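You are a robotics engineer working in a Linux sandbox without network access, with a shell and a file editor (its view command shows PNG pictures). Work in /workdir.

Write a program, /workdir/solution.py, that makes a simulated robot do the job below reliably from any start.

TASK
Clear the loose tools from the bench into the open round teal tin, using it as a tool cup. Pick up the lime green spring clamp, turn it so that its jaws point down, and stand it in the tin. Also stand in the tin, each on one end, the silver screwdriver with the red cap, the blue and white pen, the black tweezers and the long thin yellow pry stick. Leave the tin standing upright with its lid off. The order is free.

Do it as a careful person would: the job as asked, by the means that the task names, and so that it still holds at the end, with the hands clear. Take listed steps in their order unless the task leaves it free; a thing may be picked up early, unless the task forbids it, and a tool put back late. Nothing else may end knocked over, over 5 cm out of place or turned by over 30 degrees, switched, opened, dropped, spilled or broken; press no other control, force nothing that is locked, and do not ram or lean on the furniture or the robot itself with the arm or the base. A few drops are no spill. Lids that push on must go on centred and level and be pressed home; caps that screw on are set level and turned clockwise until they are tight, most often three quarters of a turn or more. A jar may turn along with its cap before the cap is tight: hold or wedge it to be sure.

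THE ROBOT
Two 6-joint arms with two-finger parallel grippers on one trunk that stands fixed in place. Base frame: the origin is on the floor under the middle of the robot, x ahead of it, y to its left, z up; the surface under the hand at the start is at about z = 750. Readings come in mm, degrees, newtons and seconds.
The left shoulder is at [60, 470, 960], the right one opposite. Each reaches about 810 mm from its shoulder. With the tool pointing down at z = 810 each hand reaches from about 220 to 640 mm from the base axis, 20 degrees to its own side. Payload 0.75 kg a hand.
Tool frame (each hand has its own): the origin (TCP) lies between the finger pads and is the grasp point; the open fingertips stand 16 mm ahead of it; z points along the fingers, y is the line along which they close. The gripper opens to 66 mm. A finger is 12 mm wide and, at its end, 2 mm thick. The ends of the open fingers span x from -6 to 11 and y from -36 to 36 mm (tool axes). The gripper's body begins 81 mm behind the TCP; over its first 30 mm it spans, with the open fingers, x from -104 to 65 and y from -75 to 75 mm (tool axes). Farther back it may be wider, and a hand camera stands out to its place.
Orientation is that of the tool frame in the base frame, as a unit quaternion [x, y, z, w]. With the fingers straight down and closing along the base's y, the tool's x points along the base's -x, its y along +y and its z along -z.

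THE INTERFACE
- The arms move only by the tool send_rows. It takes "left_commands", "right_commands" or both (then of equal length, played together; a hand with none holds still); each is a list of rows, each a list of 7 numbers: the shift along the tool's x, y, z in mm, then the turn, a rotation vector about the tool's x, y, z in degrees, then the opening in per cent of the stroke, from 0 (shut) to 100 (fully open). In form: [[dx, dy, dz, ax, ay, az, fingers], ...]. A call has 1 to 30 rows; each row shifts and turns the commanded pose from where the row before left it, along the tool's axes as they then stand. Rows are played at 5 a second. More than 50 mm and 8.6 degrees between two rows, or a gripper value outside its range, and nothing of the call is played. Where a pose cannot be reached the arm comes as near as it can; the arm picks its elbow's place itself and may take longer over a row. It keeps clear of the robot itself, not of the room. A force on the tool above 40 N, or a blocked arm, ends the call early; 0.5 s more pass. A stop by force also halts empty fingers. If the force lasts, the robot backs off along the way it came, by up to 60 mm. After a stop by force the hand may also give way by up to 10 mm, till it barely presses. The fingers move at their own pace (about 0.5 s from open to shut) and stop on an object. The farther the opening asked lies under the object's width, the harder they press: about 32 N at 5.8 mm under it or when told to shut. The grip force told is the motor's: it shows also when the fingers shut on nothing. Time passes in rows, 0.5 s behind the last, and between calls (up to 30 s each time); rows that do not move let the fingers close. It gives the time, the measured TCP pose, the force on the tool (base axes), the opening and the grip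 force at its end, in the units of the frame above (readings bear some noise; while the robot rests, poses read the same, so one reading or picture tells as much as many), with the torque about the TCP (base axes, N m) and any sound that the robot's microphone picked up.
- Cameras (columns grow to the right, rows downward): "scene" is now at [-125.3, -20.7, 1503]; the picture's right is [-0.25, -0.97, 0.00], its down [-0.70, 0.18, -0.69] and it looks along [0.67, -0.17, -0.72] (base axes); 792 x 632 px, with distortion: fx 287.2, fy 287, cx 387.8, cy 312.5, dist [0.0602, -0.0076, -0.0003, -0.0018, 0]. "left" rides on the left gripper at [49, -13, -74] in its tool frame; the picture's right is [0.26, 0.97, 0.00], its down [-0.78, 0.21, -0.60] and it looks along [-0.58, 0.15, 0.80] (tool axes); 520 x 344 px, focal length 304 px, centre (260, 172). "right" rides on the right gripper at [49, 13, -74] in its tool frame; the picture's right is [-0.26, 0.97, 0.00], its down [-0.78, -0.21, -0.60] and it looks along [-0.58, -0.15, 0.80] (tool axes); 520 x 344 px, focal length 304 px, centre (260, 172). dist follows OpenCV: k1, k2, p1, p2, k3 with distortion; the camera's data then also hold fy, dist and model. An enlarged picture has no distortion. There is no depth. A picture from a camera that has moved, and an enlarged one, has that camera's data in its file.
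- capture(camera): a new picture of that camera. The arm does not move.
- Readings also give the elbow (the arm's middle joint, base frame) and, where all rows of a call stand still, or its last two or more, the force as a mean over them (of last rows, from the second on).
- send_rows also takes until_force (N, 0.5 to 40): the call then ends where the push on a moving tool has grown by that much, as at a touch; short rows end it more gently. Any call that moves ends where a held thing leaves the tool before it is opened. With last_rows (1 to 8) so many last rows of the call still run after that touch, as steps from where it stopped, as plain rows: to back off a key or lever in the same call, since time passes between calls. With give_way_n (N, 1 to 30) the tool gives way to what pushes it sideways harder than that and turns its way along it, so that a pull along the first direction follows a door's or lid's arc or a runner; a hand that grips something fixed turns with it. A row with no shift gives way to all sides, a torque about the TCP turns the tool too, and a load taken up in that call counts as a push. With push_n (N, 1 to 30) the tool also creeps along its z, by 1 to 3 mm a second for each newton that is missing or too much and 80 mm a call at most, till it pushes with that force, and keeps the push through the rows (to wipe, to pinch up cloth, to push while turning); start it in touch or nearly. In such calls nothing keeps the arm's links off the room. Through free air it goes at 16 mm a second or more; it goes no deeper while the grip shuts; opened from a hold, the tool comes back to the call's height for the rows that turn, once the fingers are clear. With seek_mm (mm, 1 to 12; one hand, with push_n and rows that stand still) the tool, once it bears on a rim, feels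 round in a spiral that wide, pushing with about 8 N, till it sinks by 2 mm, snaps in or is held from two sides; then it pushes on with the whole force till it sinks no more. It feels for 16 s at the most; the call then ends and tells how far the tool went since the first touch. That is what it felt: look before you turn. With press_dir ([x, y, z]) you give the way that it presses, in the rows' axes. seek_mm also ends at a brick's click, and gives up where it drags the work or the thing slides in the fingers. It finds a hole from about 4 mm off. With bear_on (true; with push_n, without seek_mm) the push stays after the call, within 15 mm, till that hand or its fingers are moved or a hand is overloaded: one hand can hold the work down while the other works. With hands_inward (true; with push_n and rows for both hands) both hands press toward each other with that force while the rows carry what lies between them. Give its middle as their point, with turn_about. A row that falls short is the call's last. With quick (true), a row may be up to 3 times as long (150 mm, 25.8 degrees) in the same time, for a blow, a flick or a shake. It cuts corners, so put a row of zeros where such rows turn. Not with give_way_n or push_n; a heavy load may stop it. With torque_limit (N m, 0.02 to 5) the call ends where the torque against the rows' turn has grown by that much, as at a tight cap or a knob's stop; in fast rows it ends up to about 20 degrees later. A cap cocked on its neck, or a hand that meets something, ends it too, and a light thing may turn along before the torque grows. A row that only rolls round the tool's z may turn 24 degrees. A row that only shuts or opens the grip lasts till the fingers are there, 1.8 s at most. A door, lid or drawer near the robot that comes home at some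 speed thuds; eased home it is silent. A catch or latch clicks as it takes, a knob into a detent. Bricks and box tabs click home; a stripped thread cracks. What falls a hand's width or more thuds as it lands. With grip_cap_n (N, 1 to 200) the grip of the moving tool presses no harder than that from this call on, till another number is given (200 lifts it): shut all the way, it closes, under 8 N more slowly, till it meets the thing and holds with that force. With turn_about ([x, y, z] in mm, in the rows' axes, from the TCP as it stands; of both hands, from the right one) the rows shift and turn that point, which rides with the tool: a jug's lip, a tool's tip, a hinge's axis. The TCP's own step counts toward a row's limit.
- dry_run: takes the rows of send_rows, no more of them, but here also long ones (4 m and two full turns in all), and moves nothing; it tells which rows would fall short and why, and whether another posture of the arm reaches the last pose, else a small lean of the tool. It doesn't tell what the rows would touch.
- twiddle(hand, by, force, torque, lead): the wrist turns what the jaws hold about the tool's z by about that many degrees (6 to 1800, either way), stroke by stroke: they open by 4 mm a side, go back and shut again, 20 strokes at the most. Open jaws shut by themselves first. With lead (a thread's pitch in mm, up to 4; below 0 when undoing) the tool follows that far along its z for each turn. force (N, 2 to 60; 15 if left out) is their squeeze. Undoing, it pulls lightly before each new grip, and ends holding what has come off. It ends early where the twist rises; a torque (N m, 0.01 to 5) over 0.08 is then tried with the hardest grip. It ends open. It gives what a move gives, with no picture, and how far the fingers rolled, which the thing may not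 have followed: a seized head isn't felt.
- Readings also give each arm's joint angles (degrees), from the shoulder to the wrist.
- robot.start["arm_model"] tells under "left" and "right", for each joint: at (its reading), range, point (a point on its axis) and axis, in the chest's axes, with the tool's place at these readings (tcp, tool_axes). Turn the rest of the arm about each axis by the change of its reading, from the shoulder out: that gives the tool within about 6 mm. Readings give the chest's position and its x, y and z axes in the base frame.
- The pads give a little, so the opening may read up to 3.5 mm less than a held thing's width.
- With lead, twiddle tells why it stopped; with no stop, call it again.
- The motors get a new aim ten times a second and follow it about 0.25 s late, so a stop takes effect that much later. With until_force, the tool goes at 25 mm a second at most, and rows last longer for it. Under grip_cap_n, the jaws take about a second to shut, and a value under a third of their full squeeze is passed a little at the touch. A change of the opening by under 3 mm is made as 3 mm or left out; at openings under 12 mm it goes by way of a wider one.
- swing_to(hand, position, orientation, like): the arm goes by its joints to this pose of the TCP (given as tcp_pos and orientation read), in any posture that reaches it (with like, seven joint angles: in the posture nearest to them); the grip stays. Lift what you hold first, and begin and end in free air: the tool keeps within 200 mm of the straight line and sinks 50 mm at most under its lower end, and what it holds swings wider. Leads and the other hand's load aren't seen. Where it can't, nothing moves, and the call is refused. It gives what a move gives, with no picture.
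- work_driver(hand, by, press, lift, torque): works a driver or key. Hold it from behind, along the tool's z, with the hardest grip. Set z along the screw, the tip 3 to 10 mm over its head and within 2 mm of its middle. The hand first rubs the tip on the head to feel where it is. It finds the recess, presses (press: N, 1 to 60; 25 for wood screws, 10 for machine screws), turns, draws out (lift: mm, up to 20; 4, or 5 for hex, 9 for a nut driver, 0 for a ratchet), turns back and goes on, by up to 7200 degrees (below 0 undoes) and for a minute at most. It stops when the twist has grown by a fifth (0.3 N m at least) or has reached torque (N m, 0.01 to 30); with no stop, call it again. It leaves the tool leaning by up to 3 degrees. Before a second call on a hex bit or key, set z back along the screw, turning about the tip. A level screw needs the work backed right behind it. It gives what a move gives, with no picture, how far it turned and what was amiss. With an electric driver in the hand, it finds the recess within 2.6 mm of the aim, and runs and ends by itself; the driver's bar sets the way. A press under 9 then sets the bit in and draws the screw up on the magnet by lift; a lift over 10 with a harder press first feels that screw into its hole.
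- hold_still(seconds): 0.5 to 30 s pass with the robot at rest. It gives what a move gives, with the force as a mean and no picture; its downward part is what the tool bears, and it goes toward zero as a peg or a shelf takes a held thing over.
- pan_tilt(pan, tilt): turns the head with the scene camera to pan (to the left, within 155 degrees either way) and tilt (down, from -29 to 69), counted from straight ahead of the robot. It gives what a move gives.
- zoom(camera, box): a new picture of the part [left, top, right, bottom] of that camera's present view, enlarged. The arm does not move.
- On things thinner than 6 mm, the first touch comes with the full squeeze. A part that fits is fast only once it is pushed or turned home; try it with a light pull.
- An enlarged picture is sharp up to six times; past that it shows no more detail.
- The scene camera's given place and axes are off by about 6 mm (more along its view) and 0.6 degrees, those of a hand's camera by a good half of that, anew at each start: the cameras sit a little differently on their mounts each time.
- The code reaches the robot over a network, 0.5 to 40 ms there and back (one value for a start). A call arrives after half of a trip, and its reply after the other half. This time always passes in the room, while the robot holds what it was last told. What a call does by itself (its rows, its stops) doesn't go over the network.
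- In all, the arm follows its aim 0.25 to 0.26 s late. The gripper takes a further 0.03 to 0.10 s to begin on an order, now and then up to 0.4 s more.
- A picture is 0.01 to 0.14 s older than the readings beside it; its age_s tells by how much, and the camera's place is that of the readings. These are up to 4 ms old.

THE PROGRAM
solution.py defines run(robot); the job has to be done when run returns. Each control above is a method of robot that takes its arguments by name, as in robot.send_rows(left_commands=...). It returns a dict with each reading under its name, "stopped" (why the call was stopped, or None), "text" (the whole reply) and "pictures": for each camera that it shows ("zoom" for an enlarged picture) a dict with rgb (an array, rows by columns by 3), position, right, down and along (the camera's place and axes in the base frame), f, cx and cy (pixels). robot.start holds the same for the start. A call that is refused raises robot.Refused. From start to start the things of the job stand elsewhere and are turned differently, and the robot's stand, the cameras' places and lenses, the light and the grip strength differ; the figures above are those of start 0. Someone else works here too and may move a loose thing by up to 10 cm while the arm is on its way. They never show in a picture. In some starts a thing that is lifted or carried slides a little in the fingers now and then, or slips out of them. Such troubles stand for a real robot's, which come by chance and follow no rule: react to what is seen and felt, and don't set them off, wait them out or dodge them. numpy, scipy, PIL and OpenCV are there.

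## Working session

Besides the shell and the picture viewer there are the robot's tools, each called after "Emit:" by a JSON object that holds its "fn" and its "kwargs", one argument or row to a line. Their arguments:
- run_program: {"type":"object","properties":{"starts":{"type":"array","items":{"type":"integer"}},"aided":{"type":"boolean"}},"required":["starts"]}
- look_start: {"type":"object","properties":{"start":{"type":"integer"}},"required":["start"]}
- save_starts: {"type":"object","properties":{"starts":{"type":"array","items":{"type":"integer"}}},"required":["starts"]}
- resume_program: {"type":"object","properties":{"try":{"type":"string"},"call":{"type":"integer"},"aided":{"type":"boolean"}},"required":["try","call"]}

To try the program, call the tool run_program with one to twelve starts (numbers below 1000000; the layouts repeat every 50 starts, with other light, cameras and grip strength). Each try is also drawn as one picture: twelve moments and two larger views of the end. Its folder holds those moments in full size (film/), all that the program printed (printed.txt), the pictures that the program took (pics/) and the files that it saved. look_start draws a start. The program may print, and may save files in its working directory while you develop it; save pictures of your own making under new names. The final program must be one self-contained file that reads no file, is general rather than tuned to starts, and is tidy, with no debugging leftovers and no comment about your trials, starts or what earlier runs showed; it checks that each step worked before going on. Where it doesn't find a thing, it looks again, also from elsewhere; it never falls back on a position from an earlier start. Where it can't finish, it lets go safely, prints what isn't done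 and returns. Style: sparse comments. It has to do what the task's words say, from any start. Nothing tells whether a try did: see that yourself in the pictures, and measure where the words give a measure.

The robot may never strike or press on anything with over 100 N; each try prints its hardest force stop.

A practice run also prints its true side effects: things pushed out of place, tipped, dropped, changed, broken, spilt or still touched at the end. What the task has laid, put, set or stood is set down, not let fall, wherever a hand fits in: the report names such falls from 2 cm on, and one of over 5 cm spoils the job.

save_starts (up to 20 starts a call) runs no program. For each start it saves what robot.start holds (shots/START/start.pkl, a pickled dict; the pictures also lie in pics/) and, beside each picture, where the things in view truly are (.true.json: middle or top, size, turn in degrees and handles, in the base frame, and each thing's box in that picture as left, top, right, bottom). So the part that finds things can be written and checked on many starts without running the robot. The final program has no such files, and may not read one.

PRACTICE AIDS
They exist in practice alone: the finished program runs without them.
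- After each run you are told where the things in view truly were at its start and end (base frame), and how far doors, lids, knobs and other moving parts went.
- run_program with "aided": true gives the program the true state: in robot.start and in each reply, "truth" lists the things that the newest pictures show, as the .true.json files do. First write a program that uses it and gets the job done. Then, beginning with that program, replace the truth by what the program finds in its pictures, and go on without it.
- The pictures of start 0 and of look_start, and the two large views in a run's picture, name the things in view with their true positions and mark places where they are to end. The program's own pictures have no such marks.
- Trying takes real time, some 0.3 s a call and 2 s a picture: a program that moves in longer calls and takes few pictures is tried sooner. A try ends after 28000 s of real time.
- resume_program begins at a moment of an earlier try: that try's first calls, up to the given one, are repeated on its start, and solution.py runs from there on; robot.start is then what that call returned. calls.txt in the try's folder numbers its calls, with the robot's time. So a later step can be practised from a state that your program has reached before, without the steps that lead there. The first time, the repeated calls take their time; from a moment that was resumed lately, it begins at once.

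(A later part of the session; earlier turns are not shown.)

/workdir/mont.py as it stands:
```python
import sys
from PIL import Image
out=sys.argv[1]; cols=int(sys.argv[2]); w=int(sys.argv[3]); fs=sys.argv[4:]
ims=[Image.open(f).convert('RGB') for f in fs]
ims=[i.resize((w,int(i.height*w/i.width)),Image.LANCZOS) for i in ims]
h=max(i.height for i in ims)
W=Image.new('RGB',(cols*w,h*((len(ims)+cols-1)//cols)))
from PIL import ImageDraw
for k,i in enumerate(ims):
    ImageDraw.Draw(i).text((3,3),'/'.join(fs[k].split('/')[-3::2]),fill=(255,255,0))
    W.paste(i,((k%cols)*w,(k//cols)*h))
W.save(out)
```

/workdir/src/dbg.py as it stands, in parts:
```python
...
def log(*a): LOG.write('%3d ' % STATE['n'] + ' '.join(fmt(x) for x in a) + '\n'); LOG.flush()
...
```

Emit:
{"fn": "run_program", "kwargs": {
  "starts": [1,2,3,4,5,6],
  "aided": true
}}

```text
start 1: the program ran to its end; ended at 472 s after 437 calls; force stops 1, the hardest at 40 N; side effects: none; picture: runs/011_start1/film.png
truly, at the start (base frame, mm): lime spring clamp middle [441.0, -138.0, 755.0], turned -114.0 degrees; teal tin top [442.0, 89.0, 754.0], turned -42.0 degrees; red capped screwdriver middle [372.0, 162.0, 755.0], turned 94.0 degrees; blue pen middle [512.0, -139.0, 755.0], turned 79.0 degrees; black tweezers middle [470.0, 291.0, 754.0], turned -86.0 degrees; yellow pry stick middle [426.0, 308.0, 752.0], turned 110.0 degrees; clamp arm middle [426.0, -131.0, 755.0], turned to -0.0 degrees (shut 0.0, open 28.0); teal tin middle [442.0, 89.0, 781.0], turned -42.0 degrees; red capped screwdriver swivel middle [368.0, 227.0, 755.0], turned to -0.0 degrees (shut 0.0, open 360.0); black tweezers leg middle [466.0, 291.0, 754.0], turned to -0.0 degrees (shut 0.0, open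 4.0); teal tin lid middle [550.0, 380.0, 755.0], turned -90.0 degrees; glue brush middle [620.0, -62.0, 754.0], turned -90.0 degrees; test button middle [645.0, 25.0, 773.0], slid to -0.0 (shut 0.0, open 2.0); heating plate switch middle [663.0, 310.0, 782.0], turned to -9.0 degrees (shut -9.0, open 9.0); heat dial middle [653.0, 164.0, 779.0], turned to 0.0 degrees (shut 0.0, open 180.0); logic board middle [635.0, -160.0, 751.0], turned -86.0 degrees
truly, at the end (base frame, mm): lime spring clamp middle [435.0, 99.0, 792.0], turned 82.0 degrees; teal tin top [443.0, 90.0, 754.0], turned -41.0 degrees; red capped screwdriver middle [433.0, 75.0, 804.0], turned -77.0 degrees; blue pen middle [461.0, 76.0, 814.0], turned -169.0 degrees; black tweezers middle [454.0, 88.0, 802.0], turned -164.0 degrees; yellow pry stick middle [458.0, 83.0, 803.0], turned 10.0 degrees; squeezed glue tube middle [498.0, 644.0, 757.0], turned -90.0 degrees; teal tin lid middle [550.0, 380.0, 755.0], turned -90.0 degrees; blue test board middle [623.0, 544.0, 757.0], turned -45.0 degrees; curing button middle [670.0, -440.0, 813.0], slid to -0.0 (shut 0.0, open 2.0); pink pick middle [592.0, 670.0, 761.0], turned -28.0 degrees; right white box middle [592.0, 681.0, 778.0], turned -93.0 degrees; shielded earpiece speaker middle [647.0, 380.0, 754.0], turned -88.0 degrees; removed phone display middle [624.0, 719.0, 807.0], turned -128.0 degrees
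truly, parts that move: clamp arm turns from 0 (shut) to 28 (open) degrees: -0 at the start, -0 to 28 on the way, -0 at the end; red capped screwdriver swivel turns from 0 (shut) to 360 (open) degrees: -0 at the start, -2.6 to -0 on the way, -0.1 at the end; black tweezers leg turns from 0 (shut) to 4 (open) degrees: -0 at the start, -0 to 3.9 on the way, -0 at the end; test button slides from 0 (shut) to 2 (open) mm: -0 at the start, -0 to -0 on the way, -0 at the end; heating plate switch turns from -9 (shut) to 9 (open) degrees: -9 at the start, -9 to -9 on the way, -9 at the end; heat dial turns from 0 (shut) to 180 (open) degrees: 0 at the start, 0 to 0 on the way, 0 at the end; curing button slides from 0 (shut) to 2 (open) mm: -0 at the start, -0 to -0 on the way, -0 at the end; cleaner start button slides from 0 (shut) to 2 (open) mm: -0 at the start, -0 to -0 on the way, -0 at the end

start 2: the program ran to its end; ended at 492 s after 429 calls; force stops 0; side effects: none; picture: runs/011_start2/film.png
truly, at the start (base frame, mm): lime spring clamp middle [543.0, -166.0, 755.0], turned 56.0 degrees; teal tin top [533.0, 45.0, 754.0], turned -128.0 degrees; red capped screwdriver middle [416.0, 32.0, 755.0], turned -27.0 degrees; blue pen middle [391.0, -76.0, 755.0], turned 63.0 degrees; black tweezers middle [406.0, 161.0, 754.0], turned 55.0 degrees; yellow pry stick middle [551.0, 170.0, 752.0], turned -84.0 degrees; black tweezers leg middle [410.0, 158.0, 754.0], turned to -0.0 degrees (shut 0.0, open 4.0); teal tin lid middle [550.0, 280.0, 755.0], turned -90.0 degrees; red capped screwdriver swivel middle [474.0, 3.0, 755.0], turned to -0.0 degrees (shut 0.0, open 360.0); teal tin middle [533.0, 45.0, 781.0], turned -128.0 degrees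; heating plate switch middle [663.0, 210.0, 782.0], turned to -9.0 degrees (shut -9.0, open 9.0); clamp arm middle [556.0, -175.0, 755.0], turned to -0.0 degrees (shut 0.0, open 28.0); shielded earpiece speaker middle [647.0, 280.0, 754.0], turned -88.0 degrees; clear mixed flex bag middle [673.0, 282.0, 754.0]; slim earpiece speaker middle [675.0, 281.0, 753.0], turned -91.0 degrees; heat dial middle [653.0, 64.0, 779.0], turned to 0.0 degrees (shut 0.0, open 180.0)
truly, at the end (base frame, mm): lime spring clamp middle [526.0, 62.0, 792.0], turned 63.0 degrees; teal tin top [531.0, 47.0, 754.0], turned -126.0 degrees; red capped screwdriver middle [541.0, 33.0, 805.0], turned -4.0 degrees; blue pen middle [539.0, 52.0, 815.0], turned -177.0 degrees; black tweezers middle [543.0, 45.0, 800.0], turned 179.0 degrees; yellow pry stick middle [548.0, 41.0, 805.0], turned -178.0 degrees; small glue cap middle [425.0, 579.0, 751.0], turned -90.0 degrees; squeezed glue tube middle [498.0, 544.0, 757.0], turned -90.0 degrees; pink pick middle [592.0, 570.0, 761.0], turned -28.0 degrees; right white box middle [592.0, 581.0, 778.0], turned -93.0 degrees; large foam tray middle [521.0, 698.0, 761.0], turned -95.0 degrees; white tablet frame middle [511.0, 703.0, 753.0], turned -96.0 degrees; removed phone display middle [624.0, 619.0, 807.0], turned -128.0 degrees; purple pick case middle [612.0, 558.0, 758.0], turned -93.0 degrees; teal tin lid middle [550.0, 280.0, 755.0], turned -90.0 degrees; blue test board middle [623.0, 444.0, 757.0], turned -45.0 degrees
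truly, parts that move: black tweezers leg turns from 0 (shut) to 4 (open) degrees: -0 at the start, -0 to 3.9 on the way, -0 at the end; red capped screwdriver swivel turns from 0 (shut) to 360 (open) degrees: -0 at the start, -1.4 to 8.4 on the way, 7.8 at the end; heating plate switch turns from -9 (shut) to 9 (open) degrees: -9 at the start, -9 to -9 on the way, -9 at the end; clamp arm turns from 0 (shut) to 28 (open) degrees: -0 at the start, -0 to 28 on the way, -0 at the end; heat dial turns from 0 (shut) to 180 (open) degrees: 0 at the start, 0 to 0 on the way, 0 at the end; curing button slides from 0 (shut) to 2 (open) mm: -0 at the start, -0 to -0 on the way, -0 at the end; test button slides from 0 (shut) to 2 (open) mm: -0 at the start, -0 to -0 on the way, -0 at the end; cleaner start button slides from 0 (shut) to 2 (open) mm: -0 at the start, -0 to -0 on the way, -0 at the end

start 3: the program ran to its end; ended at 840 s after 687 calls; force stops 0; side effects: none; picture: runs/011_start3/film.png
truly, at the start (base frame, mm): lime spring clamp middle [497.0, -146.0, 755.0], turned -34.0 degrees; teal tin top [587.0, 116.0, 754.0], turned 78.0 degrees; red capped screwdriver middle [400.0, 186.0, 755.0], turned 144.0 degrees; blue pen middle [505.0, -41.0, 755.0], turned -165.0 degrees; black tweezers middle [550.0, 230.0, 754.0], turned 142.0 degrees; yellow pry stick middle [427.0, 342.0, 752.0], turned 146.0 degrees; teal tin lid middle [550.0, 330.0, 755.0], turned -90.0 degrees; black tweezers leg middle [553.0, 233.0, 754.0], turned to -0.0 degrees (shut 0.0, open 4.0); clamp arm middle [488.0, -159.0, 755.0], turned to -0.0 degrees (shut 0.0, open 28.0); shielded earpiece speaker middle [647.0, 330.0, 754.0], turned -88.0 degrees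; heating plate switch middle [663.0, 260.0, 782.0], turned to -9.0 degrees (shut -9.0, open 9.0); clear mixed flex bag middle [673.0, 332.0, 754.0]; slim earpiece speaker middle [675.0, 331.0, 753.0], turned -91.0 degrees; blue test board middle [623.0, 494.0, 757.0], turned -45.0 degrees; charging port middle [696.0, 332.0, 754.0], turned 91.0 degrees; teal tin middle [587.0, 116.0, 781.0], turned 78.0 degrees
truly, at the end (base frame, mm): lime spring clamp middle [605.0, 107.0, 793.0], turned -106.0 degrees; teal tin top [589.0, 115.0, 754.0], turned 80.0 degrees; red capped screwdriver middle [581.0, 133.0, 808.0], turned 115.0 degrees; blue pen middle [539.0, -28.0, 755.0], turned 143.0 degrees; black tweezers middle [600.0, 117.0, 798.0], turned 14.0 degrees; yellow pry stick middle [603.0, 131.0, 807.0], turned -174.0 degrees; squeezed glue tube middle [498.0, 594.0, 757.0], turned -90.0 degrees; teal tin lid middle [550.0, 330.0, 755.0], turned -90.0 degrees; right white box middle [592.0, 631.0, 778.0], turned -93.0 degrees; blue test board middle [623.0, 494.0, 757.0], turned -45.0 degrees; curing button middle [670.0, -490.0, 813.0], slid to -0.0 (shut 0.0, open 2.0); white film scrap middle [522.0, 740.0, 763.0], turned -60.0 degrees; large foam tray middle [521.0, 748.0, 761.0], turned -95.0 degrees; removed phone display middle [624.0, 669.0, 807.0], turned -128.0 degrees; white tablet frame middle [511.0, 753.0, 753.0], turned -96.0 degrees; glue pot lid middle [638.0, -353.0, 766.0], turned -90.0 degrees
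truly, parts that move: black tweezers leg turns from 0 (shut) to 4 (open) degrees: -0 at the start, -0 to 3.9 on the way, -0 at the end; clamp arm turns from 0 (shut) to 28 (open) degrees: -0 at the start, -0 to 28 on the way, -0 at the end; heating plate switch turns from -9 (shut) to 9 (open) degrees: -9 at the start, -9 to -9 on the way, -9 at the end; test button slides from 0 (shut) to 2 (open) mm: -0 at the start, -0 to -0 on the way, -0 at the end; heat dial turns from 0 (shut) to 180 (open) degrees: 0 at the start, 0 to 0 on the way, 0 at the end; curing button slides from 0 (shut) to 2 (open) mm: -0 at the start, -0 to -0 on the way, -0 at the end; red capped screwdriver swivel turns from 0 (shut) to 360 (open) degrees: -0.1 at the start, -0.1 to 7.1 on the way, 7.1 at the end; cleaner start button slides from 0 (shut) to 2 (open) mm: -0 at the start, -0 to -0 on the way, -0 at the end
tweezers: no hand can get at it
tweezers: no hand can get at it
tweezers: no hand can get at it
screwdriver: the tin is not in sight
pen: the tin is not in sight
pen: the tin is not in sight
pen: the tin is not in sight
tweezers: no hand can get at it
tweezers: no hand can get at it
tweezers: no hand can get at it
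pen: the tin is not in sight
pen: the tin is not in sight
pen: the tin is not in sight
Not done: the tweezers is not in the tin.
Not done: the pen is not in the tin.

start 4: the program ran to its end; ended at 501 s after 439 calls; force stops 0; side effects: none; picture: runs/011_start4/film.png
truly, at the start (base frame, mm): lime spring clamp middle [523.0, -205.0, 755.0], turned -126.0 degrees; teal tin top [555.0, 61.0, 754.0], turned -148.0 degrees; red capped screwdriver middle [405.0, 115.0, 755.0], turned -9.0 degrees; blue pen middle [425.0, -247.0, 755.0], turned 43.0 degrees; black tweezers middle [591.0, 216.0, 754.0], turned 159.0 degrees; yellow pry stick middle [391.0, 343.0, 752.0], turned 45.0 degrees; red capped screwdriver swivel middle [469.0, 105.0, 755.0], turned to -0.0 degrees (shut 0.0, open 360.0); teal tin lid middle [550.0, 330.0, 755.0], turned -90.0 degrees; teal tin middle [555.0, 61.0, 781.0], turned -148.0 degrees; black tweezers leg middle [593.0, 220.0, 754.0], turned to -0.0 degrees (shut 0.0, open 4.0); clamp arm middle [510.0, -196.0, 755.0], turned to -0.0 degrees (shut 0.0, open 28.0); heating plate switch middle [663.0, 260.0, 782.0], turned to -9.0 degrees (shut -9.0, open 9.0); heat dial middle [653.0, 114.0, 779.0], turned to 0.0 degrees (shut 0.0, open 180.0); shielded earpiece speaker middle [647.0, 330.0, 754.0], turned -88.0 degrees; clear mixed flex bag middle [673.0, 332.0, 754.0]; slim earpiece speaker middle [675.0, 331.0, 753.0], turned -91.0 degrees
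truly, at the end (base frame, mm): lime spring clamp middle [570.0, 46.0, 792.0], turned -76.0 degrees; teal tin top [556.0, 56.0, 754.0], turned -147.0 degrees; red capped screwdriver middle [545.0, 48.0, 802.0], turned -115.0 degrees; blue pen middle [559.0, 77.0, 813.0], turned -144.0 degrees; black tweezers middle [569.0, 55.0, 798.0], turned 14.0 degrees; yellow pry stick middle [577.0, 65.0, 811.0], turned -7.0 degrees; squeezed glue tube middle [498.0, 594.0, 757.0], turned -90.0 degrees; teal tin lid middle [550.0, 330.0, 755.0], turned -90.0 degrees; pink pick middle [592.0, 620.0, 761.0], turned -28.0 degrees; right white box middle [592.0, 631.0, 778.0], turned -93.0 degrees; blue test board middle [623.0, 494.0, 757.0], turned -45.0 degrees; white film scrap middle [522.0, 740.0, 763.0], turned -60.0 degrees; curing button middle [670.0, -490.0, 813.0], slid to -0.0 (shut 0.0, open 2.0); removed phone display middle [624.0, 669.0, 807.0], turned -128.0 degrees; large foam tray middle [521.0, 748.0, 761.0], turned -95.0 degrees; white tablet frame middle [511.0, 753.0, 753.0], turned -96.0 degrees
truly, parts that move: red capped screwdriver swivel turns from 0 (shut) to 360 (open) degrees: -0 at the start, -0 to 12.4 on the way, 10.5 at the end; black tweezers leg turns from 0 (shut) to 4 (open) degrees: -0 at the start, -0 to 3.9 on the way, -0 at the end; clamp arm turns from 0 (shut) to 28 (open) degrees: -0 at the start, -0 to 28 on the way, -0 at the end; heating plate switch turns from -9 (shut) to 9 (open) degrees: -9 at the start, -9 to -9 on the way, -9 at the end; heat dial turns from 0 (shut) to 180 (open) degrees: 0 at the start, 0 to 0 on the way, 0 at the end; curing button slides from 0 (shut) to 2 (open) mm: -0 at the start, -0 to -0 on the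 way, -0 at the end; cleaner start button slides from 0 (shut) to 2 (open) mm: -0 at the start, -0 to -0 on the way, -0 at the end; test button slides from 0 (shut) to 2 (open) mm: -0 at the start, -0 to -0 on the way, -0 at the end

start 5: the program ran to its end; ended at 436 s after 383 calls; force stops 0; side effects: none; picture: runs/011_start5/film.png
truly, at the start (base frame, mm): lime spring clamp middle [509.0, -42.0, 755.0], turned 69.0 degrees; teal tin top [514.0, 92.0, 754.0], turned -104.0 degrees; red capped screwdriver middle [378.0, 159.0, 755.0], turned -64.0 degrees; blue pen middle [437.0, -247.0, 755.0], turned -125.0 degrees; black tweezers middle [581.0, 251.0, 754.0], turned 11.0 degrees; yellow pry stick middle [489.0, 293.0, 752.0], turned 99.0 degrees; teal tin lid middle [550.0, 330.0, 755.0], turned -90.0 degrees; black tweezers leg middle [581.0, 247.0, 754.0], turned to -0.0 degrees (shut 0.0, open 4.0); clamp arm middle [524.0, -47.0, 755.0], turned to -0.0 degrees (shut 0.0, open 28.0); red capped screwdriver swivel middle [406.0, 101.0, 755.0], turned to -0.0 degrees (shut 0.0, open 360.0); teal tin middle [514.0, 92.0, 781.0], turned -104.0 degrees; heating plate switch middle [663.0, 260.0, 782.0], turned to -9.0 degrees (shut -9.0, open 9.0); shielded earpiece speaker middle [647.0, 330.0, 754.0], turned -88.0 degrees; clear mixed flex bag middle [673.0, 332.0, 754.0]; slim earpiece speaker middle [675.0, 331.0, 753.0], turned -91.0 degrees; heat dial middle [653.0, 114.0, 779.0], turned to 0.0 degrees (shut 0.0, open 180.0)
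truly, at the end (base frame, mm): lime spring clamp middle [530.0, 85.0, 793.0], turned -102.0 degrees; teal tin top [514.0, 93.0, 754.0], turned -105.0 degrees; red capped screwdriver middle [526.0, 103.0, 804.0], turned -5.0 degrees; blue pen middle [511.0, 86.0, 821.0], turned 176.0 degrees; black tweezers middle [524.0, 92.0, 798.0], turned 174.0 degrees; yellow pry stick middle [503.0, 111.0, 806.0], turned 73.0 degrees; squeezed glue tube middle [498.0, 594.0, 757.0], turned -90.0 degrees; teal tin lid middle [550.0, 330.0, 755.0], turned -90.0 degrees; pink pick middle [592.0, 620.0, 761.0], turned -28.0 degrees; right white box middle [592.0, 631.0, 778.0], turned -93.0 degrees; blue test board middle [623.0, 494.0, 757.0], turned -45.0 degrees; white film scrap middle [522.0, 740.0, 763.0], turned -60.0 degrees; curing button middle [670.0, -490.0, 813.0], slid to -0.0 (shut 0.0, open 2.0); large foam tray middle [521.0, 748.0, 761.0], turned -95.0 degrees; removed phone display middle [624.0, 669.0, 807.0], turned -128.0 degrees; white tablet frame middle [511.0, 753.0, 753.0], turned -96.0 degrees
truly, parts that move: black tweezers leg turns from 0 (shut) to 4 (open) degrees: -0 at the start, -0 to 3.9 on the way, -0 at the end; clamp arm turns from 0 (shut) to 28 (open) degrees: -0 at the start, -0 to 28 on the way, -0 at the end; red capped screwdriver swivel turns from 0 (shut) to 360 (open) degrees: -0 at the start, -8.8 to -0 on the way, -8.8 at the end; heating plate switch turns from -9 (shut) to 9 (open) degrees: -9 at the start, -9 to -9 on the way, -9 at the end; heat dial turns from 0 (shut) to 180 (open) degrees: 0 at the start, 0 to 0 on the way, 0 at the end; test button slides from 0 (shut) to 2 (open) mm: -0 at the start, -0 to -0 on the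 way, -0 at the end; curing button slides from 0 (shut) to 2 (open) mm: -0 at the start, -0 to -0 on the way, -0 at the end; cleaner start button slides from 0 (shut) to 2 (open) mm: -0 at the start, -0 to -0 on the way, -0 at the end

start 6: the program ran to its end; ended at 391 s after 348 calls; force stops 0; side effects: none; picture: runs/011_start6/film.png
truly, at the start (base frame, mm): lime spring clamp middle [465.0, -92.0, 755.0], turned 150.0 degrees; teal tin top [415.0, 33.0, 754.0], turned 105.0 degrees; red capped screwdriver middle [332.0, 69.0, 755.0], turned 107.0 degrees; blue pen middle [454.0, -213.0, 755.0], turned -81.0 degrees; black tweezers middle [519.0, 162.0, 754.0], turned -34.0 degrees; yellow pry stick middle [390.0, 270.0, 752.0], turned -144.0 degrees; red capped screwdriver swivel middle [313.0, 131.0, 755.0], turned to -0.0 degrees (shut 0.0, open 360.0); teal tin lid middle [500.0, 330.0, 755.0], turned -90.0 degrees; black tweezers leg middle [517.0, 158.0, 754.0], turned to -0.0 degrees (shut 0.0, open 4.0); teal tin middle [415.0, 33.0, 781.0], turned 105.0 degrees; heating plate switch middle [613.0, 260.0, 782.0], turned to -9.0 degrees (shut -9.0, open 9.0); shielded earpiece speaker middle [597.0, 330.0, 754.0], turned -88.0 degrees; heat dial middle [603.0, 114.0, 779.0], turned to 0.0 degrees (shut 0.0, open 180.0); clear mixed flex bag middle [623.0, 332.0, 754.0]; slim earpiece speaker middle [625.0, 331.0, 753.0], turned -91.0 degrees; clamp arm middle [472.0, -77.0, 755.0], turned to -0.0 degrees (shut 0.0, open 28.0)
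truly, at the end (base frame, mm): lime spring clamp middle [416.0, 50.0, 792.0], turned 50.0 degrees; teal tin top [414.0, 34.0, 754.0], turned 104.0 degrees; red capped screwdriver middle [411.0, 19.0, 803.0], turned -60.0 degrees; blue pen middle [406.0, 27.0, 817.0], turned -88.0 degrees; black tweezers middle [424.0, 27.0, 799.0], turned 175.0 degrees; yellow pry stick middle [428.0, 22.0, 804.0], turned -3.0 degrees; squeezed glue tube middle [448.0, 594.0, 757.0], turned -90.0 degrees; teal tin lid middle [500.0, 330.0, 755.0], turned -90.0 degrees; pink pick middle [542.0, 620.0, 761.0], turned -28.0 degrees; right white box middle [542.0, 632.0, 778.0], turned -93.0 degrees; blue test board middle [573.0, 494.0, 757.0], turned -44.0 degrees; curing button middle [620.0, -490.0, 813.0], slid to -0.0 (shut 0.0, open 2.0); removed phone display middle [574.0, 669.0, 807.0], turned -128.0 degrees; white film scrap middle [471.0, 740.0, 763.0], turned -60.0 degrees; glue pot lid middle [588.0, -353.0, 766.0], turned -90.0 degrees; large foam tray middle [471.0, 749.0, 761.0], turned -95.0 degrees
truly, parts that move: red capped screwdriver swivel turns from 0 (shut) to 360 (open) degrees: -0 at the start, -0 to 12.6 on the way, 12.6 at the end; black tweezers leg turns from 0 (shut) to 4 (open) degrees: -0 at the start, -0 to 3.9 on the way, -0 at the end; heating plate switch turns from -9 (shut) to 9 (open) degrees: -9 at the start, -9 to -9 on the way, -9 at the end; heat dial turns from 0 (shut) to 180 (open) degrees: 0 at the start, 0 to 0 on the way, 0 at the end; clamp arm turns from 0 (shut) to 28 (open) degrees: -0 at the start, -0 to 28 on the way, -0 at the end; curing button slides from 0 (shut) to 2 (open) mm: -0 at the start, -0 to -0 on the way, -0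 at the end; test button slides from 0 (shut) to 2 (open) mm: -0 at the start, -0 to -0 on the way, -0 at the end; cleaner start button slides from 0 (shut) to 2 (open) mm: -0 at the start, -0 to -0 on the way, -0 at the end
```

```bash
cd /workdir; cat > lg.sh <<'E'
#!/bin/sh
# compact log
grep -v -e '    in ' -e ' way ' "$1/log.txt" | sed -e 's/ force .*//' | cut -c1-${2:-170}
E
chmod +x lg.sh; ./lg.sh runs/011_start3 230 | head -120 | grep -v -e near -e felt -e held; grep -n -B6 -A6 STOP runs/011_start1/log.txt | cut -c1-200
```

```text
  6 SURVEY t=8 tin 0.48, tin 0.59, lid 0.50, lid 0.95, cla 0.84, cla -0.00, twe 0.56, twe 0.85, sti -0.00, sti 0.83, scr 0.01, scr 0.72, pen 0.82, pen 0.15 tin [566.3 104.7 750.0] cla[475.2 -162.8 147.5] twe[531.9 218.9 142.9] sti
  6 RELAY to [400.0 30.0] -105.00
  6 PICK clamp right [-1.0 45.0 12.0 0.0 0.0 0.5]
 28   lifted 21.20 grip z 0.72
 28   lay [408.6 23.9 766.4]
 44 SURVEY t=60 tin 0.48, tin 0.59, lid 0.50, lid 0.95, cla 0.81, cla 0.71, twe 0.56, twe 0.85, sti -0.00, sti 0.83, scr 0.01, scr 0.72, pen 0.82, pen 0.15 tin [566.3 104.7 750.0] cla[396.0 28.5 -102.2] twe[531.9 218.9 142.9] sti[
 44 PICK clamp left [1.0 66.0 22.3 0.0 0.0 0.2]
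 66   lifted 12.80 grip z -1.23
 71   align 0.78 tin 0.57 [564.0 104.7] [-0.6 -1.0 4.7] [-12.0 -26.3 9.5]
 80   NOT IN [-564.0 -104.7 -753.0]
 84   align 0.77 tin 0.58 [566.4 104.8] [-0.5 -0.9 4.9] [-14.4 -23.8 6.7]
117   DOWN [3.8 -4.7 6.9]
123   align 0.65 tin 0.47 [568.0 104.7] [-0.6 -0.1 4.4] [-13.3 -21.5 8.8]
128 SURVEY t=147 tin 0.37, tin 0.48, lid 0.50, lid 0.95, twe 0.56, twe 0.85, sti -0.00, sti 0.83, scr 0.01, scr 0.72, pen 0.82, pen 0.15 tin [568.2 103.8 750.0] twe[531.9 219.0 142.9] sti[410.1 329.5 -34.7] scr[380.3 178.2 -37.3] 
128 PICK tweezers left [-1.0 86.0 12.0 0.0 0.0 0.8]
148   lifted 3.80 grip z 0.62
153   align 0.65 tin 0.47 [568.2 104.6] [-0.5 0.0 3.8] [-13.4 -22.4 10.0]
188   DOWN [-9.6 8.0 0.6]
194   align 0.61 tin 0.47 [568.6 104.6] [-0.6 -0.5 4.5] [-13.0 -21.4 7.9]
199 SURVEY t=229 tin 0.37, tin 0.47, lid 0.50, lid 0.95, twe 0.56, twe 0.22, sti -0.00, sti 0.83, scr 0.01, scr 0.71, pen 0.82, pen 0.15 tin [568.5 104.0 750.0] twe[780.4 -151.7 -159.9] sti[410.2 329.5 -34.8] scr[379.4 179.0 -37.2
199 SETBACK no hand can get at it
202 SURVEY t=229 tin 0.36, tin 0.47, lid 0.50, lid 0.95, twe 0.56, twe 0.22, sti -0.00, sti 0.83, scr 0.01, scr 0.72, pen 0.82, pen 0.15 tin [568.5 104.0 750.0] twe[796.8 -146.0 -159.5] sti[410.2 329.5 -34.8] scr[380.4 178.1 -37.3
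202 SETBACK no hand can get at it
205 SURVEY t=229 tin 0.37, tin 0.47, lid 0.50, lid 0.95, twe 0.56, twe 0.23, sti -0.00, sti 0.83, scr 0.01, scr 0.72, pen 0.82, pen 0.15 tin [568.5 104.0 750.0] twe[796.8 -145.9 -159.3] sti[410.2 329.5 -34.7] scr[379.3 179.0 -37.2
205 SETBACK no hand can get at it
208 SURVEY t=229 tin 0.37, tin 0.47, lid 0.50, lid 0.95, twe 0.56, twe 0.22, sti -0.00, sti 0.83, scr 0.01, scr 0.72, pen 0.82, pen 0.15 tin [568.5 104.0 750.0] twe[796.9 -146.0 -159.5] sti[410.2 329.4 -34.7] scr[379.4 179.0 -37.2
208 PICK stick left [-1.0 104.0 19.0 0.0 0.0 0.6]
226   lifted 3.60 grip z 2.53
230   align 0.61 tin 0.47 [568.5 104.5] [-0.6 -0.1 3.4] [-14.1 -23.0 9.6]
266   DOWN [-7.7 8.9 -0.6]
272   align 0.57 tin 0.44 [568.1 104.6] [-0.4 -0.1 4.3] [-13.1 -21.4 8.2]
277 SURVEY t=314 tin 0.36, tin 0.44, lid 0.50, lid 0.95, twe 0.56, twe 0.10, scr 0.00, scr 0.71, pen 0.82, pen 0.15 tin [568.4 103.9 750.0] twe[796.8 -146.1 -159.6] scr[379.4 179.0 -37.2] pen[487.8 -49.7 -164.8]
277 PICK screwdriver left [1.0 107.0 12.0 -6.0 -12.0 1.9]
296   lifted 5.00 grip z -1.89
301   align 0.58 tin 0.44 [568.5 104.3] [-0.5 0.1 3.5] [-13.5 -23.5 9.9]
337   DOWN [-17.2 -2.9 0.2]
343 SETBACK the tin is not in sight
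359 SURVEY t=409 tin 0.35, tin 0.39, tin 0.22, tin 0.39, tin 0.19, tin 0.08, tin 0.23, tin 0.06, tin 0.43, lid 0.50, lid 0.95, twe 0.56, twe 0.11, pen 0.82, pen 0.15 tin [590.2 109.2 750.0] twe[782.7 -150.9 -159.8] pen[487.8 -49.7
359 PICK pen left [-1.0 114.0 26.0 -6.0 -24.0 3.0]
381   lifted 7.20 grip z -2.95
385 SETBACK the tin is not in sight
385   lay [465.8 -33.5 765.4]
403 SURVEY t=467 tin 0.35, tin 0.38, tin 0.22, tin 0.40, lid 0.50, lid 0.95, twe 0.56, twe 0.11, pen 0.82, pen 0.15 tin [568.6 103.8 750.0] twe[796.8 -145.9 -159.3] pen[490.6 -59.5 171.1]
403 PICK pen left [-1.0 114.0 33.0 0.0 0.0 2.0]
425   lifted 7.40 grip z -1.72
429 SETBACK the tin is not in sight
429   lay [467.7 -29.1 763.6]
452 SURVEY t=529 tin 0.35, tin 0.39, tin 0.23, tin 0.40, lid 0.50, lid 0.95, twe 0.56, twe 0.11, pen 0.82, pen 0.15 tin [568.5 103.9 750.0] twe[796.8 -146.0 -159.5] pen[500.3 -54.2 171.6]
452 PICK pen left [-1.0 114.0 33.0 0.0 0.0 1.0]
478   lifted 7.40 grip z -2.82
482 SETBACK the tin is not in sight
482   lay [475.7 -23.5 762.5]
501 SURVEY t=591 tin 0.35, tin 0.39, tin 0.23, tin 0.40, lid 0.50, lid 0.95, twe 0.56, twe 0.10, pen 0.82, pen 0.15 tin [568.5 103.9 750.0] twe[796.9 -146.0 -159.4] pen[507.5 -45.8 170.8]
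501 SETBACK no hand can get at it
515 SURVEY t=607 tin 0.35, tin 0.39, tin 0.22, tin 0.39, tin 0.28, tin 0.06, tin 0.20, tin 0.06, tin 0.43, lid 0.50, lid 0.95, twe 0.55, twe 0.11, pen 0.82, pen 0.15 tin [589.2 108.1 750.0] twe[792.0 -147.7 -159.6] pen[507.5 -45.8
515 SETBACK no hand can get at it
529 SURVEY t=623 tin 0.35, tin 0.39, tin 0.23, tin 0.39, tin 0.24, tin 0.06, tin 0.22, tin 0.12, tin 0.44, lid 0.50, lid 0.95, twe 0.56, twe 0.10, pen 0.82, pen 0.15 tin [590.5 109.0 750.0] twe[782.8 -150.9 -159.8] pen[507.5 -45.8
529 SETBACK no hand can get at it
543 SURVEY t=638 tin 0.35, tin 0.39, tin 0.23, tin 0.39, tin 0.30, tin 0.06, tin 0.21, tin 0.05, tin 0.43, lid 0.50, lid 0.95, twe 0.56, twe 0.10, pen 0.82, pen 0.15 tin [590.8 109.6 750.0] twe[796.9 -146.0 -159.4] pen[507.5 -45.8
543 PICK pen left [-1.0 114.0 26.0 0.0 -12.0 3.6]
563   lifted 7.20 grip z -0.92
567 SETBACK the tin is not in sight
567   lay [486.4 -14.4 765.0]
594 SURVEY t=712 tin 0.35, tin 0.39, tin 0.23, tin 0.39, tin 0.19, tin 0.06, tin 0.24, tin 0.05, tin 0.45, lid 0.50, lid 0.95, twe 0.56, twe 0.11, pen 0.82, pen 0.15 tin [590.8 108.9 750.0] twe[796.9 -146.0 -159.5] pen[511.2 -43.6
594 PICK pen left [-1.0 114.0 26.0 0.0 -12.0 3.3]
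615   lifted 7.40 grip z -1.32
619 SETBACK the tin is not in sight
619   lay [491.9 -0.8 764.6]
115-372     in tweezers 0.38 [-20.1 -9.3 6.6] lean 36@12
116-372     in stick 0.42 [-20.7 -14.3 1.5] lean 33@4
117-372     in screwdriver 0.28 [-16.1 14.6 8.4] lean 33@-83
118-372   way [-7.5 2.5] lean 15@75 az 76
119-375   held 0.35 [-3.3 5.7 4.3] 1.7 deg tin 0.63
120-375   way [-10.0 2.5] lean 15@60 az 69
121:379 STOP stopped in row 1 (right hand): the force on the tool passed its limit at 40 N (the readings are from after the stop); the commanded pose is now the measured one
122-382   held 0.52 [0.8 -0.9 0.2] 1.5 deg tin 0.62
123-389   felt True [-1.5 -1.1 -3.9] force [13.2 15.8 -2.5]
124-390   NOT IN [-2.3 19.3 63.9]
125-393   align 0.71 tin 0.57 [441.2 82.0] [1.4 -2.1 -2.0] [2.2 -8.0 1.9]
126-393     in clamp 0.91 [1.2 -10.2 7.6] lean 23@88
127-393     in tweezers 0.38 [-19.1 -11.4 4.7] lean 35@15
```

```bash
cd /workdir && sed -n '/148   lifted/,/199 SURVEY/p' runs/011_start3/log.txt | cut -c1-150; ls runs/011_start3/pics | grep png | tr '\n' ' ' | cut -c1-1200; sed -n '/PICK pen/,$p' runs/011_start1/log.txt | cut -c1-150
```

```text
148   lifted 3.80 grip z 0.62
153   align 0.65 tin 0.47 [568.2 104.6] [-0.5 0.0 3.8] [-13.4 -22.4 10.0]
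153     in clamp 0.91 [6.2 -1.3 6.8] lean 16@-90
153   way [-10.0 7.5] lean 10@0 az -70
156   held 0.25 [-21.8 -12.0 -1.8] 0.7 deg tin 0.54
156   way [-10.0 7.5] lean 10@0 az -70
163   held 0.38 [-1.1 -1.8 -0.5] 1.8 deg tin 0.52
188   felt True [-12.1 0.0 -68.2] force [-8.9 2.7 8.3]
188   DOWN [-9.6 8.0 0.6]
194   align 0.61 tin 0.47 [568.6 104.6] [-0.6 -0.5 4.5] [-13.0 -21.4 7.9]
194     in clamp 0.89 [6.2 -3.5 0.9] lean 12@-72
194     in tweezers 0.03 [-7.2 4.9 -0.8] lean 15@-21
199 SURVEY t=229 tin 0.37, tin 0.47, lid 0.50, lid 0.95, twe 0.56, twe 0.22, sti -0.00, sti 0.83, scr 0.01, scr 0.71, pen 0.82, pen 0.15 tin [568.5 10
000_left.png 000_right.png 000_scene.png 005_scene.png 006_zoom.png 007_zoom.png 010_right.png 013_right.png 051_scene.png 052_zoom.png 053_zoom.png 056_left.png 059_left.png 062_left.png 083_zoom.png 086_right.png 088_zoom.png 089_right.png 093_zoom.png 094_right.png 098_zoom.png 100_right.png 102_zoom.png 103_right.png 107_zoom.png 108_right.png 143_zoom.png 144_right.png 148_scene.png 149_zoom.png 150_zoom.png 153_left.png 156_left.png 176_zoom.png 178_right.png 181_zoom.png 182_right.png 188_zoom.png 189_right.png 221_zoom.png 222_right.png 226_scene.png 227_zoom.png 228_zoom.png 229_scene.png 230_zoom.png 231_zoom.png 232_scene.png 233_zoom.png 234_zoom.png 235_scene.png 236_zoom.png 237_zoom.png 239_left.png 242_left.png 258_zoom.png 261_right.png 263_zoom.png 264_right.png 267_zoom.png 268_right.png 304_zoom.png 305_right.png 308_scene.png 309_zoom.png 310_zoom.png 312_left.png 315_left.png 333_zoom.png 336_right.png 338_zoom.png 339_right.png 345_zoom.png 346_right.png 378_zoom.png 379_zoom.png 383_scene.png 384_zoom.png 385_zoom.png 386_zoom.png 387_zoom.png 388_zoom.png 389_zoom.png 390_zoom.png 392_right.png 395_right.png 399_left.png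 402_left.png 423_zoom.png 424_zoom.p
299 PICK pen right [1.0 116.0 19.0 0.0 0.0 0.5]
301   near 0.40 [-4.0 11.0] 0.25
304   near 0.35 [0.6 -1.4] 0.49
311   felt True [-1.0 0.0 -14.6] force [-16.4 -10.5 10.6]
317   lifted 9.20 grip z 0.33
321   align 0.70 tin 0.54 [440.0 81.5] [1.6 -2.6 -2.4] [1.4 -5.1 4.0]
321     in clamp 0.94 [4.3 -0.7 6.1] lean 15@101
321     in tweezers 0.34 [-19.6 -7.1 4.1] lean 35@7
321     in stick 0.42 [-21.4 -12.6 1.7] lean 34@0
321     in screwdriver 0.27 [-16.3 16.9 6.7] lean 34@-82
321   way [-7.5 -5.0] lean 15@45 az 80
324   NOT IN [-440.0 -81.5 -753.0]
327   align 0.71 tin 0.55 [439.9 81.4] [1.3 -2.6 -2.6] [1.5 -5.5 3.0]
327     in clamp 0.91 [3.1 0.0 5.9] lean 14@92
327     in tweezers 0.38 [-19.1 -6.7 6.1] lean 35@7
327     in stick 0.43 [-21.5 -12.8 2.0] lean 34@0
327     in screwdriver 0.27 [-13.9 17.0 9.6] lean 34@-85
327   way [0.0 -7.5] lean 15@60 az 78
330   held 0.31 [-4.7 1.0 11.3] 3.8 deg tin 0.62
330   way [12.5 -5.0] lean 10@75 az 77
334   held 0.49 [2.9 -2.0 1.7] 0.4 deg tin 0.63
339   felt True [0.6 -0.1 -0.4] force [6.8 5.8 9.1]
340   NOT IN [19.5 10.6 73.2]
343   align 0.71 tin 0.56 [441.1 81.9] [0.9 -1.2 -0.9] [2.0 -7.1 1.3]
343     in clamp 0.90 [-0.6 -3.4 4.7] lean 16@78
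343     in tweezers 0.39 [-18.9 -9.6 6.2] lean 37@12
343     in stick 0.39 [-19.4 -14.6 6.4] lean 36@4
343     in screwdriver 0.32 [-16.0 17.8 4.6] lean 34@-79
343   way [-5.0 10.0] lean 10@60 az 78
346   held 0.43 [1.2 -2.8 -6.6] 2.0 deg tin 0.64
346   way [-7.5 10.0] lean 10@45 az 79
351   held 0.55 [-0.5 -0.6 0.1] 0.5 deg tin 0.62
368   felt True [-2.2 -4.2 -29.6] force [2.4 1.3 6.9]
369   NOT IN [0.5 15.5 40.3]
372   align 0.70 tin 0.57 [441.2 82.0] [1.7 -2.7 -2.7] [2.3 -8.6 2.3]
372     in clamp 0.89 [1.6 -9.1 8.0] lean 21@92
372     in tweezers 0.38 [-20.1 -9.3 6.6] lean 36@12
372     in stick 0.42 [-20.7 -14.3 1.5] lean 33@4
372     in screwdriver 0.28 [-16.1 14.6 8.4] lean 33@-83
372   way [-7.5 2.5] lean 15@75 az 76
375   held 0.35 [-3.3 5.7 4.3] 1.7 deg tin 0.63
375   way [-10.0 2.5] lean 15@60 az 69
379 STOP stopped in row 1 (right hand): the force on the tool passed its limit at 40 N (the readings are from after the stop); the commanded pose is n
382   held 0.52 [0.8 -0.9 0.2] 1.5 deg tin 0.62
389   felt True [-1.5 -1.1 -3.9] force [13.2 15.8 -2.5]
390   NOT IN [-2.3 19.3 63.9]
393   align 0.71 tin 0.57 [441.2 82.0] [1.4 -2.1 -2.0] [2.2 -8.0 1.9]
393     in clamp 0.91 [1.2 -10.2 7.6] lean 23@88
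393     in tweezers 0.38 [-19.1 -11.4 4.7] lean 35@15
393     in stick 0.43 [-20.5 -14.3 3.9] lean 35@4
393     in screwdriver 0.29 [-14.6 13.5 5.3] lean 31@-83
393   way [-2.5 -17.5] lean 10@15 az 80
396   held 0.33 [-1.5 -5.6 -5.1] 2.3 deg tin 0.65
396   way [-5.0 -20.0] lean 10@15 az 80
403   held 0.57 [1.1 -2.6 -0.4] 0.9 deg tin 0.66
426   felt True [-8.4 -2.2 -59.0] force [5.4 3.5 6.9]
426   DOWN [-1.6 -17.3 8.1]
432   align 0.69 tin 0.53 [441.3 81.9] [1.0 -1.6 -1.4] [2.1 -7.7 1.2]
432     in clamp 0.92 [-2.0 -2.1 5.9] lean 16@81
432     in tweezers 0.28 [-20.0 -8.8 5.2] lean 35@16
432     in stick 0.22 [-20.2 -14.6 2.7] lean 36@12
432     in screwdriver 0.28 [-18.8 14.9 3.9] lean 32@-78
432     in pen 0.34 [-16.0 -17.6 3.6] lean 28@9
437 SURVEY t=472 tin 0.50, tin 0.51, lid 0.42, lid 0.95 tin [441.8 81.7 750.0]
437 END t=472
```

```bash
cd /workdir && python mont.py v/a.png 3 520 runs/011_start3/pics/{006_zoom,007_zoom,221_zoom,222_right,378_zoom,346_right}.png
```

```text
(no output)
```

View /workdir/v/a.png

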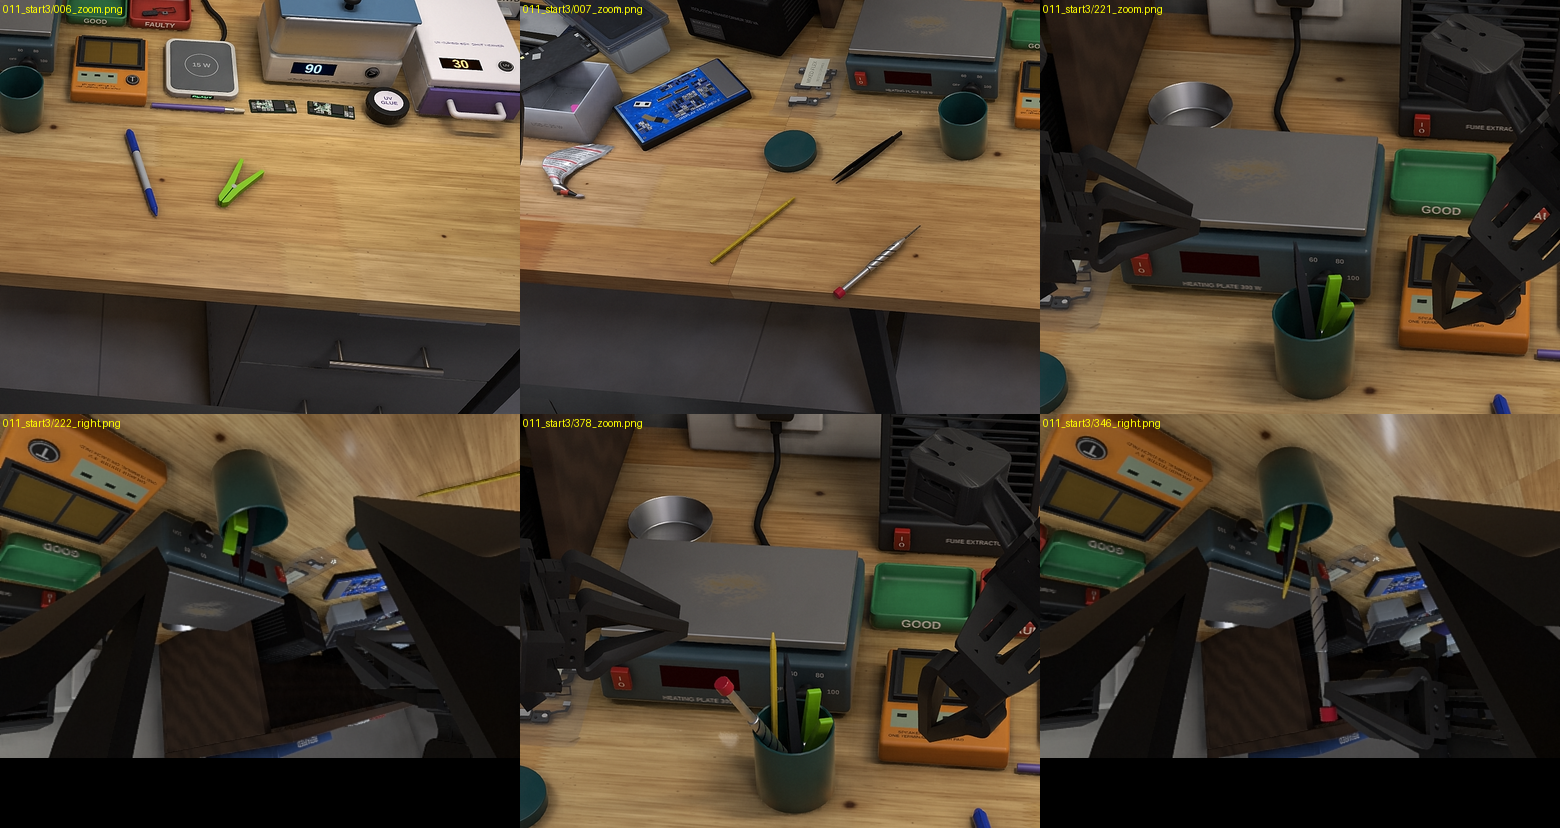

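```bash
cd /workdir && sed -n '370,392p' runs/011_start1/calls.txt | cut -c1-160; ls runs/011_start1/pics | grep png | tail -44 | tr '\n' ' '; ls runs/011_start1
```

```text
370 407.3 s send_rows
371 407.3 s zoom
372 407.4 s capture
373 411.4 s send_rows
374 411.4 s zoom
375 411.4 s capture
376 413.7 s send_rows
377 414.4 s send_rows
378 415.1 s send_rows
379 415.7 s send_rows
380 417.6 s send_rows
381 417.6 s zoom
382 417.7 s capture
383 419.3 s send_rows
384 420.2 s send_rows
385 420.9 s send_rows
386 422.1 s send_rows
387 422.8 s send_rows
388 423.5 s send_rows
389 424.2 s send_rows
390 426.3 s send_rows
391 428.9 s send_rows
392 428.9 s zoom
292_zoom.png 293_right.png 296_zoom.png 297_right.png 328_zoom.png 329_right.png 333_scene.png 334_zoom.png 335_zoom.png 337_right.png 340_right.png 356_zoom.png 358_left.png 360_zoom.png 361_left.png 364_zoom.png 365_left.png 367_zoom.png 368_left.png 371_zoom.png 372_left.png 380_zoom.png 381_left.png 384_zoom.png 385_left.png 389_zoom.png 390_left.png 411_zoom.png 412_left.png 414_zoom.png 415_left.png 421_zoom.png 422_left.png 433_zoom.png 434_left.png 436_zoom.png 437_left.png 443_zoom.png 444_left.png 473_zoom.png 474_left.png 477_scene.png 478_zoom.png 479_zoom.png bench.pkl
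calls.txt
film
film.png
log.txt
meta.pkl
pics
printed.txt
solution.py
```

```bash
cd /workdir && python mont.py v/a.png 4 440 runs/011_start1/pics/{360_zoom,371_zoom,380_zoom,389_zoom,361_left,372_left,381_left,390_left,414_zoom,421_zoom,415_left,422_left}.png
```

```text
(no output)
```

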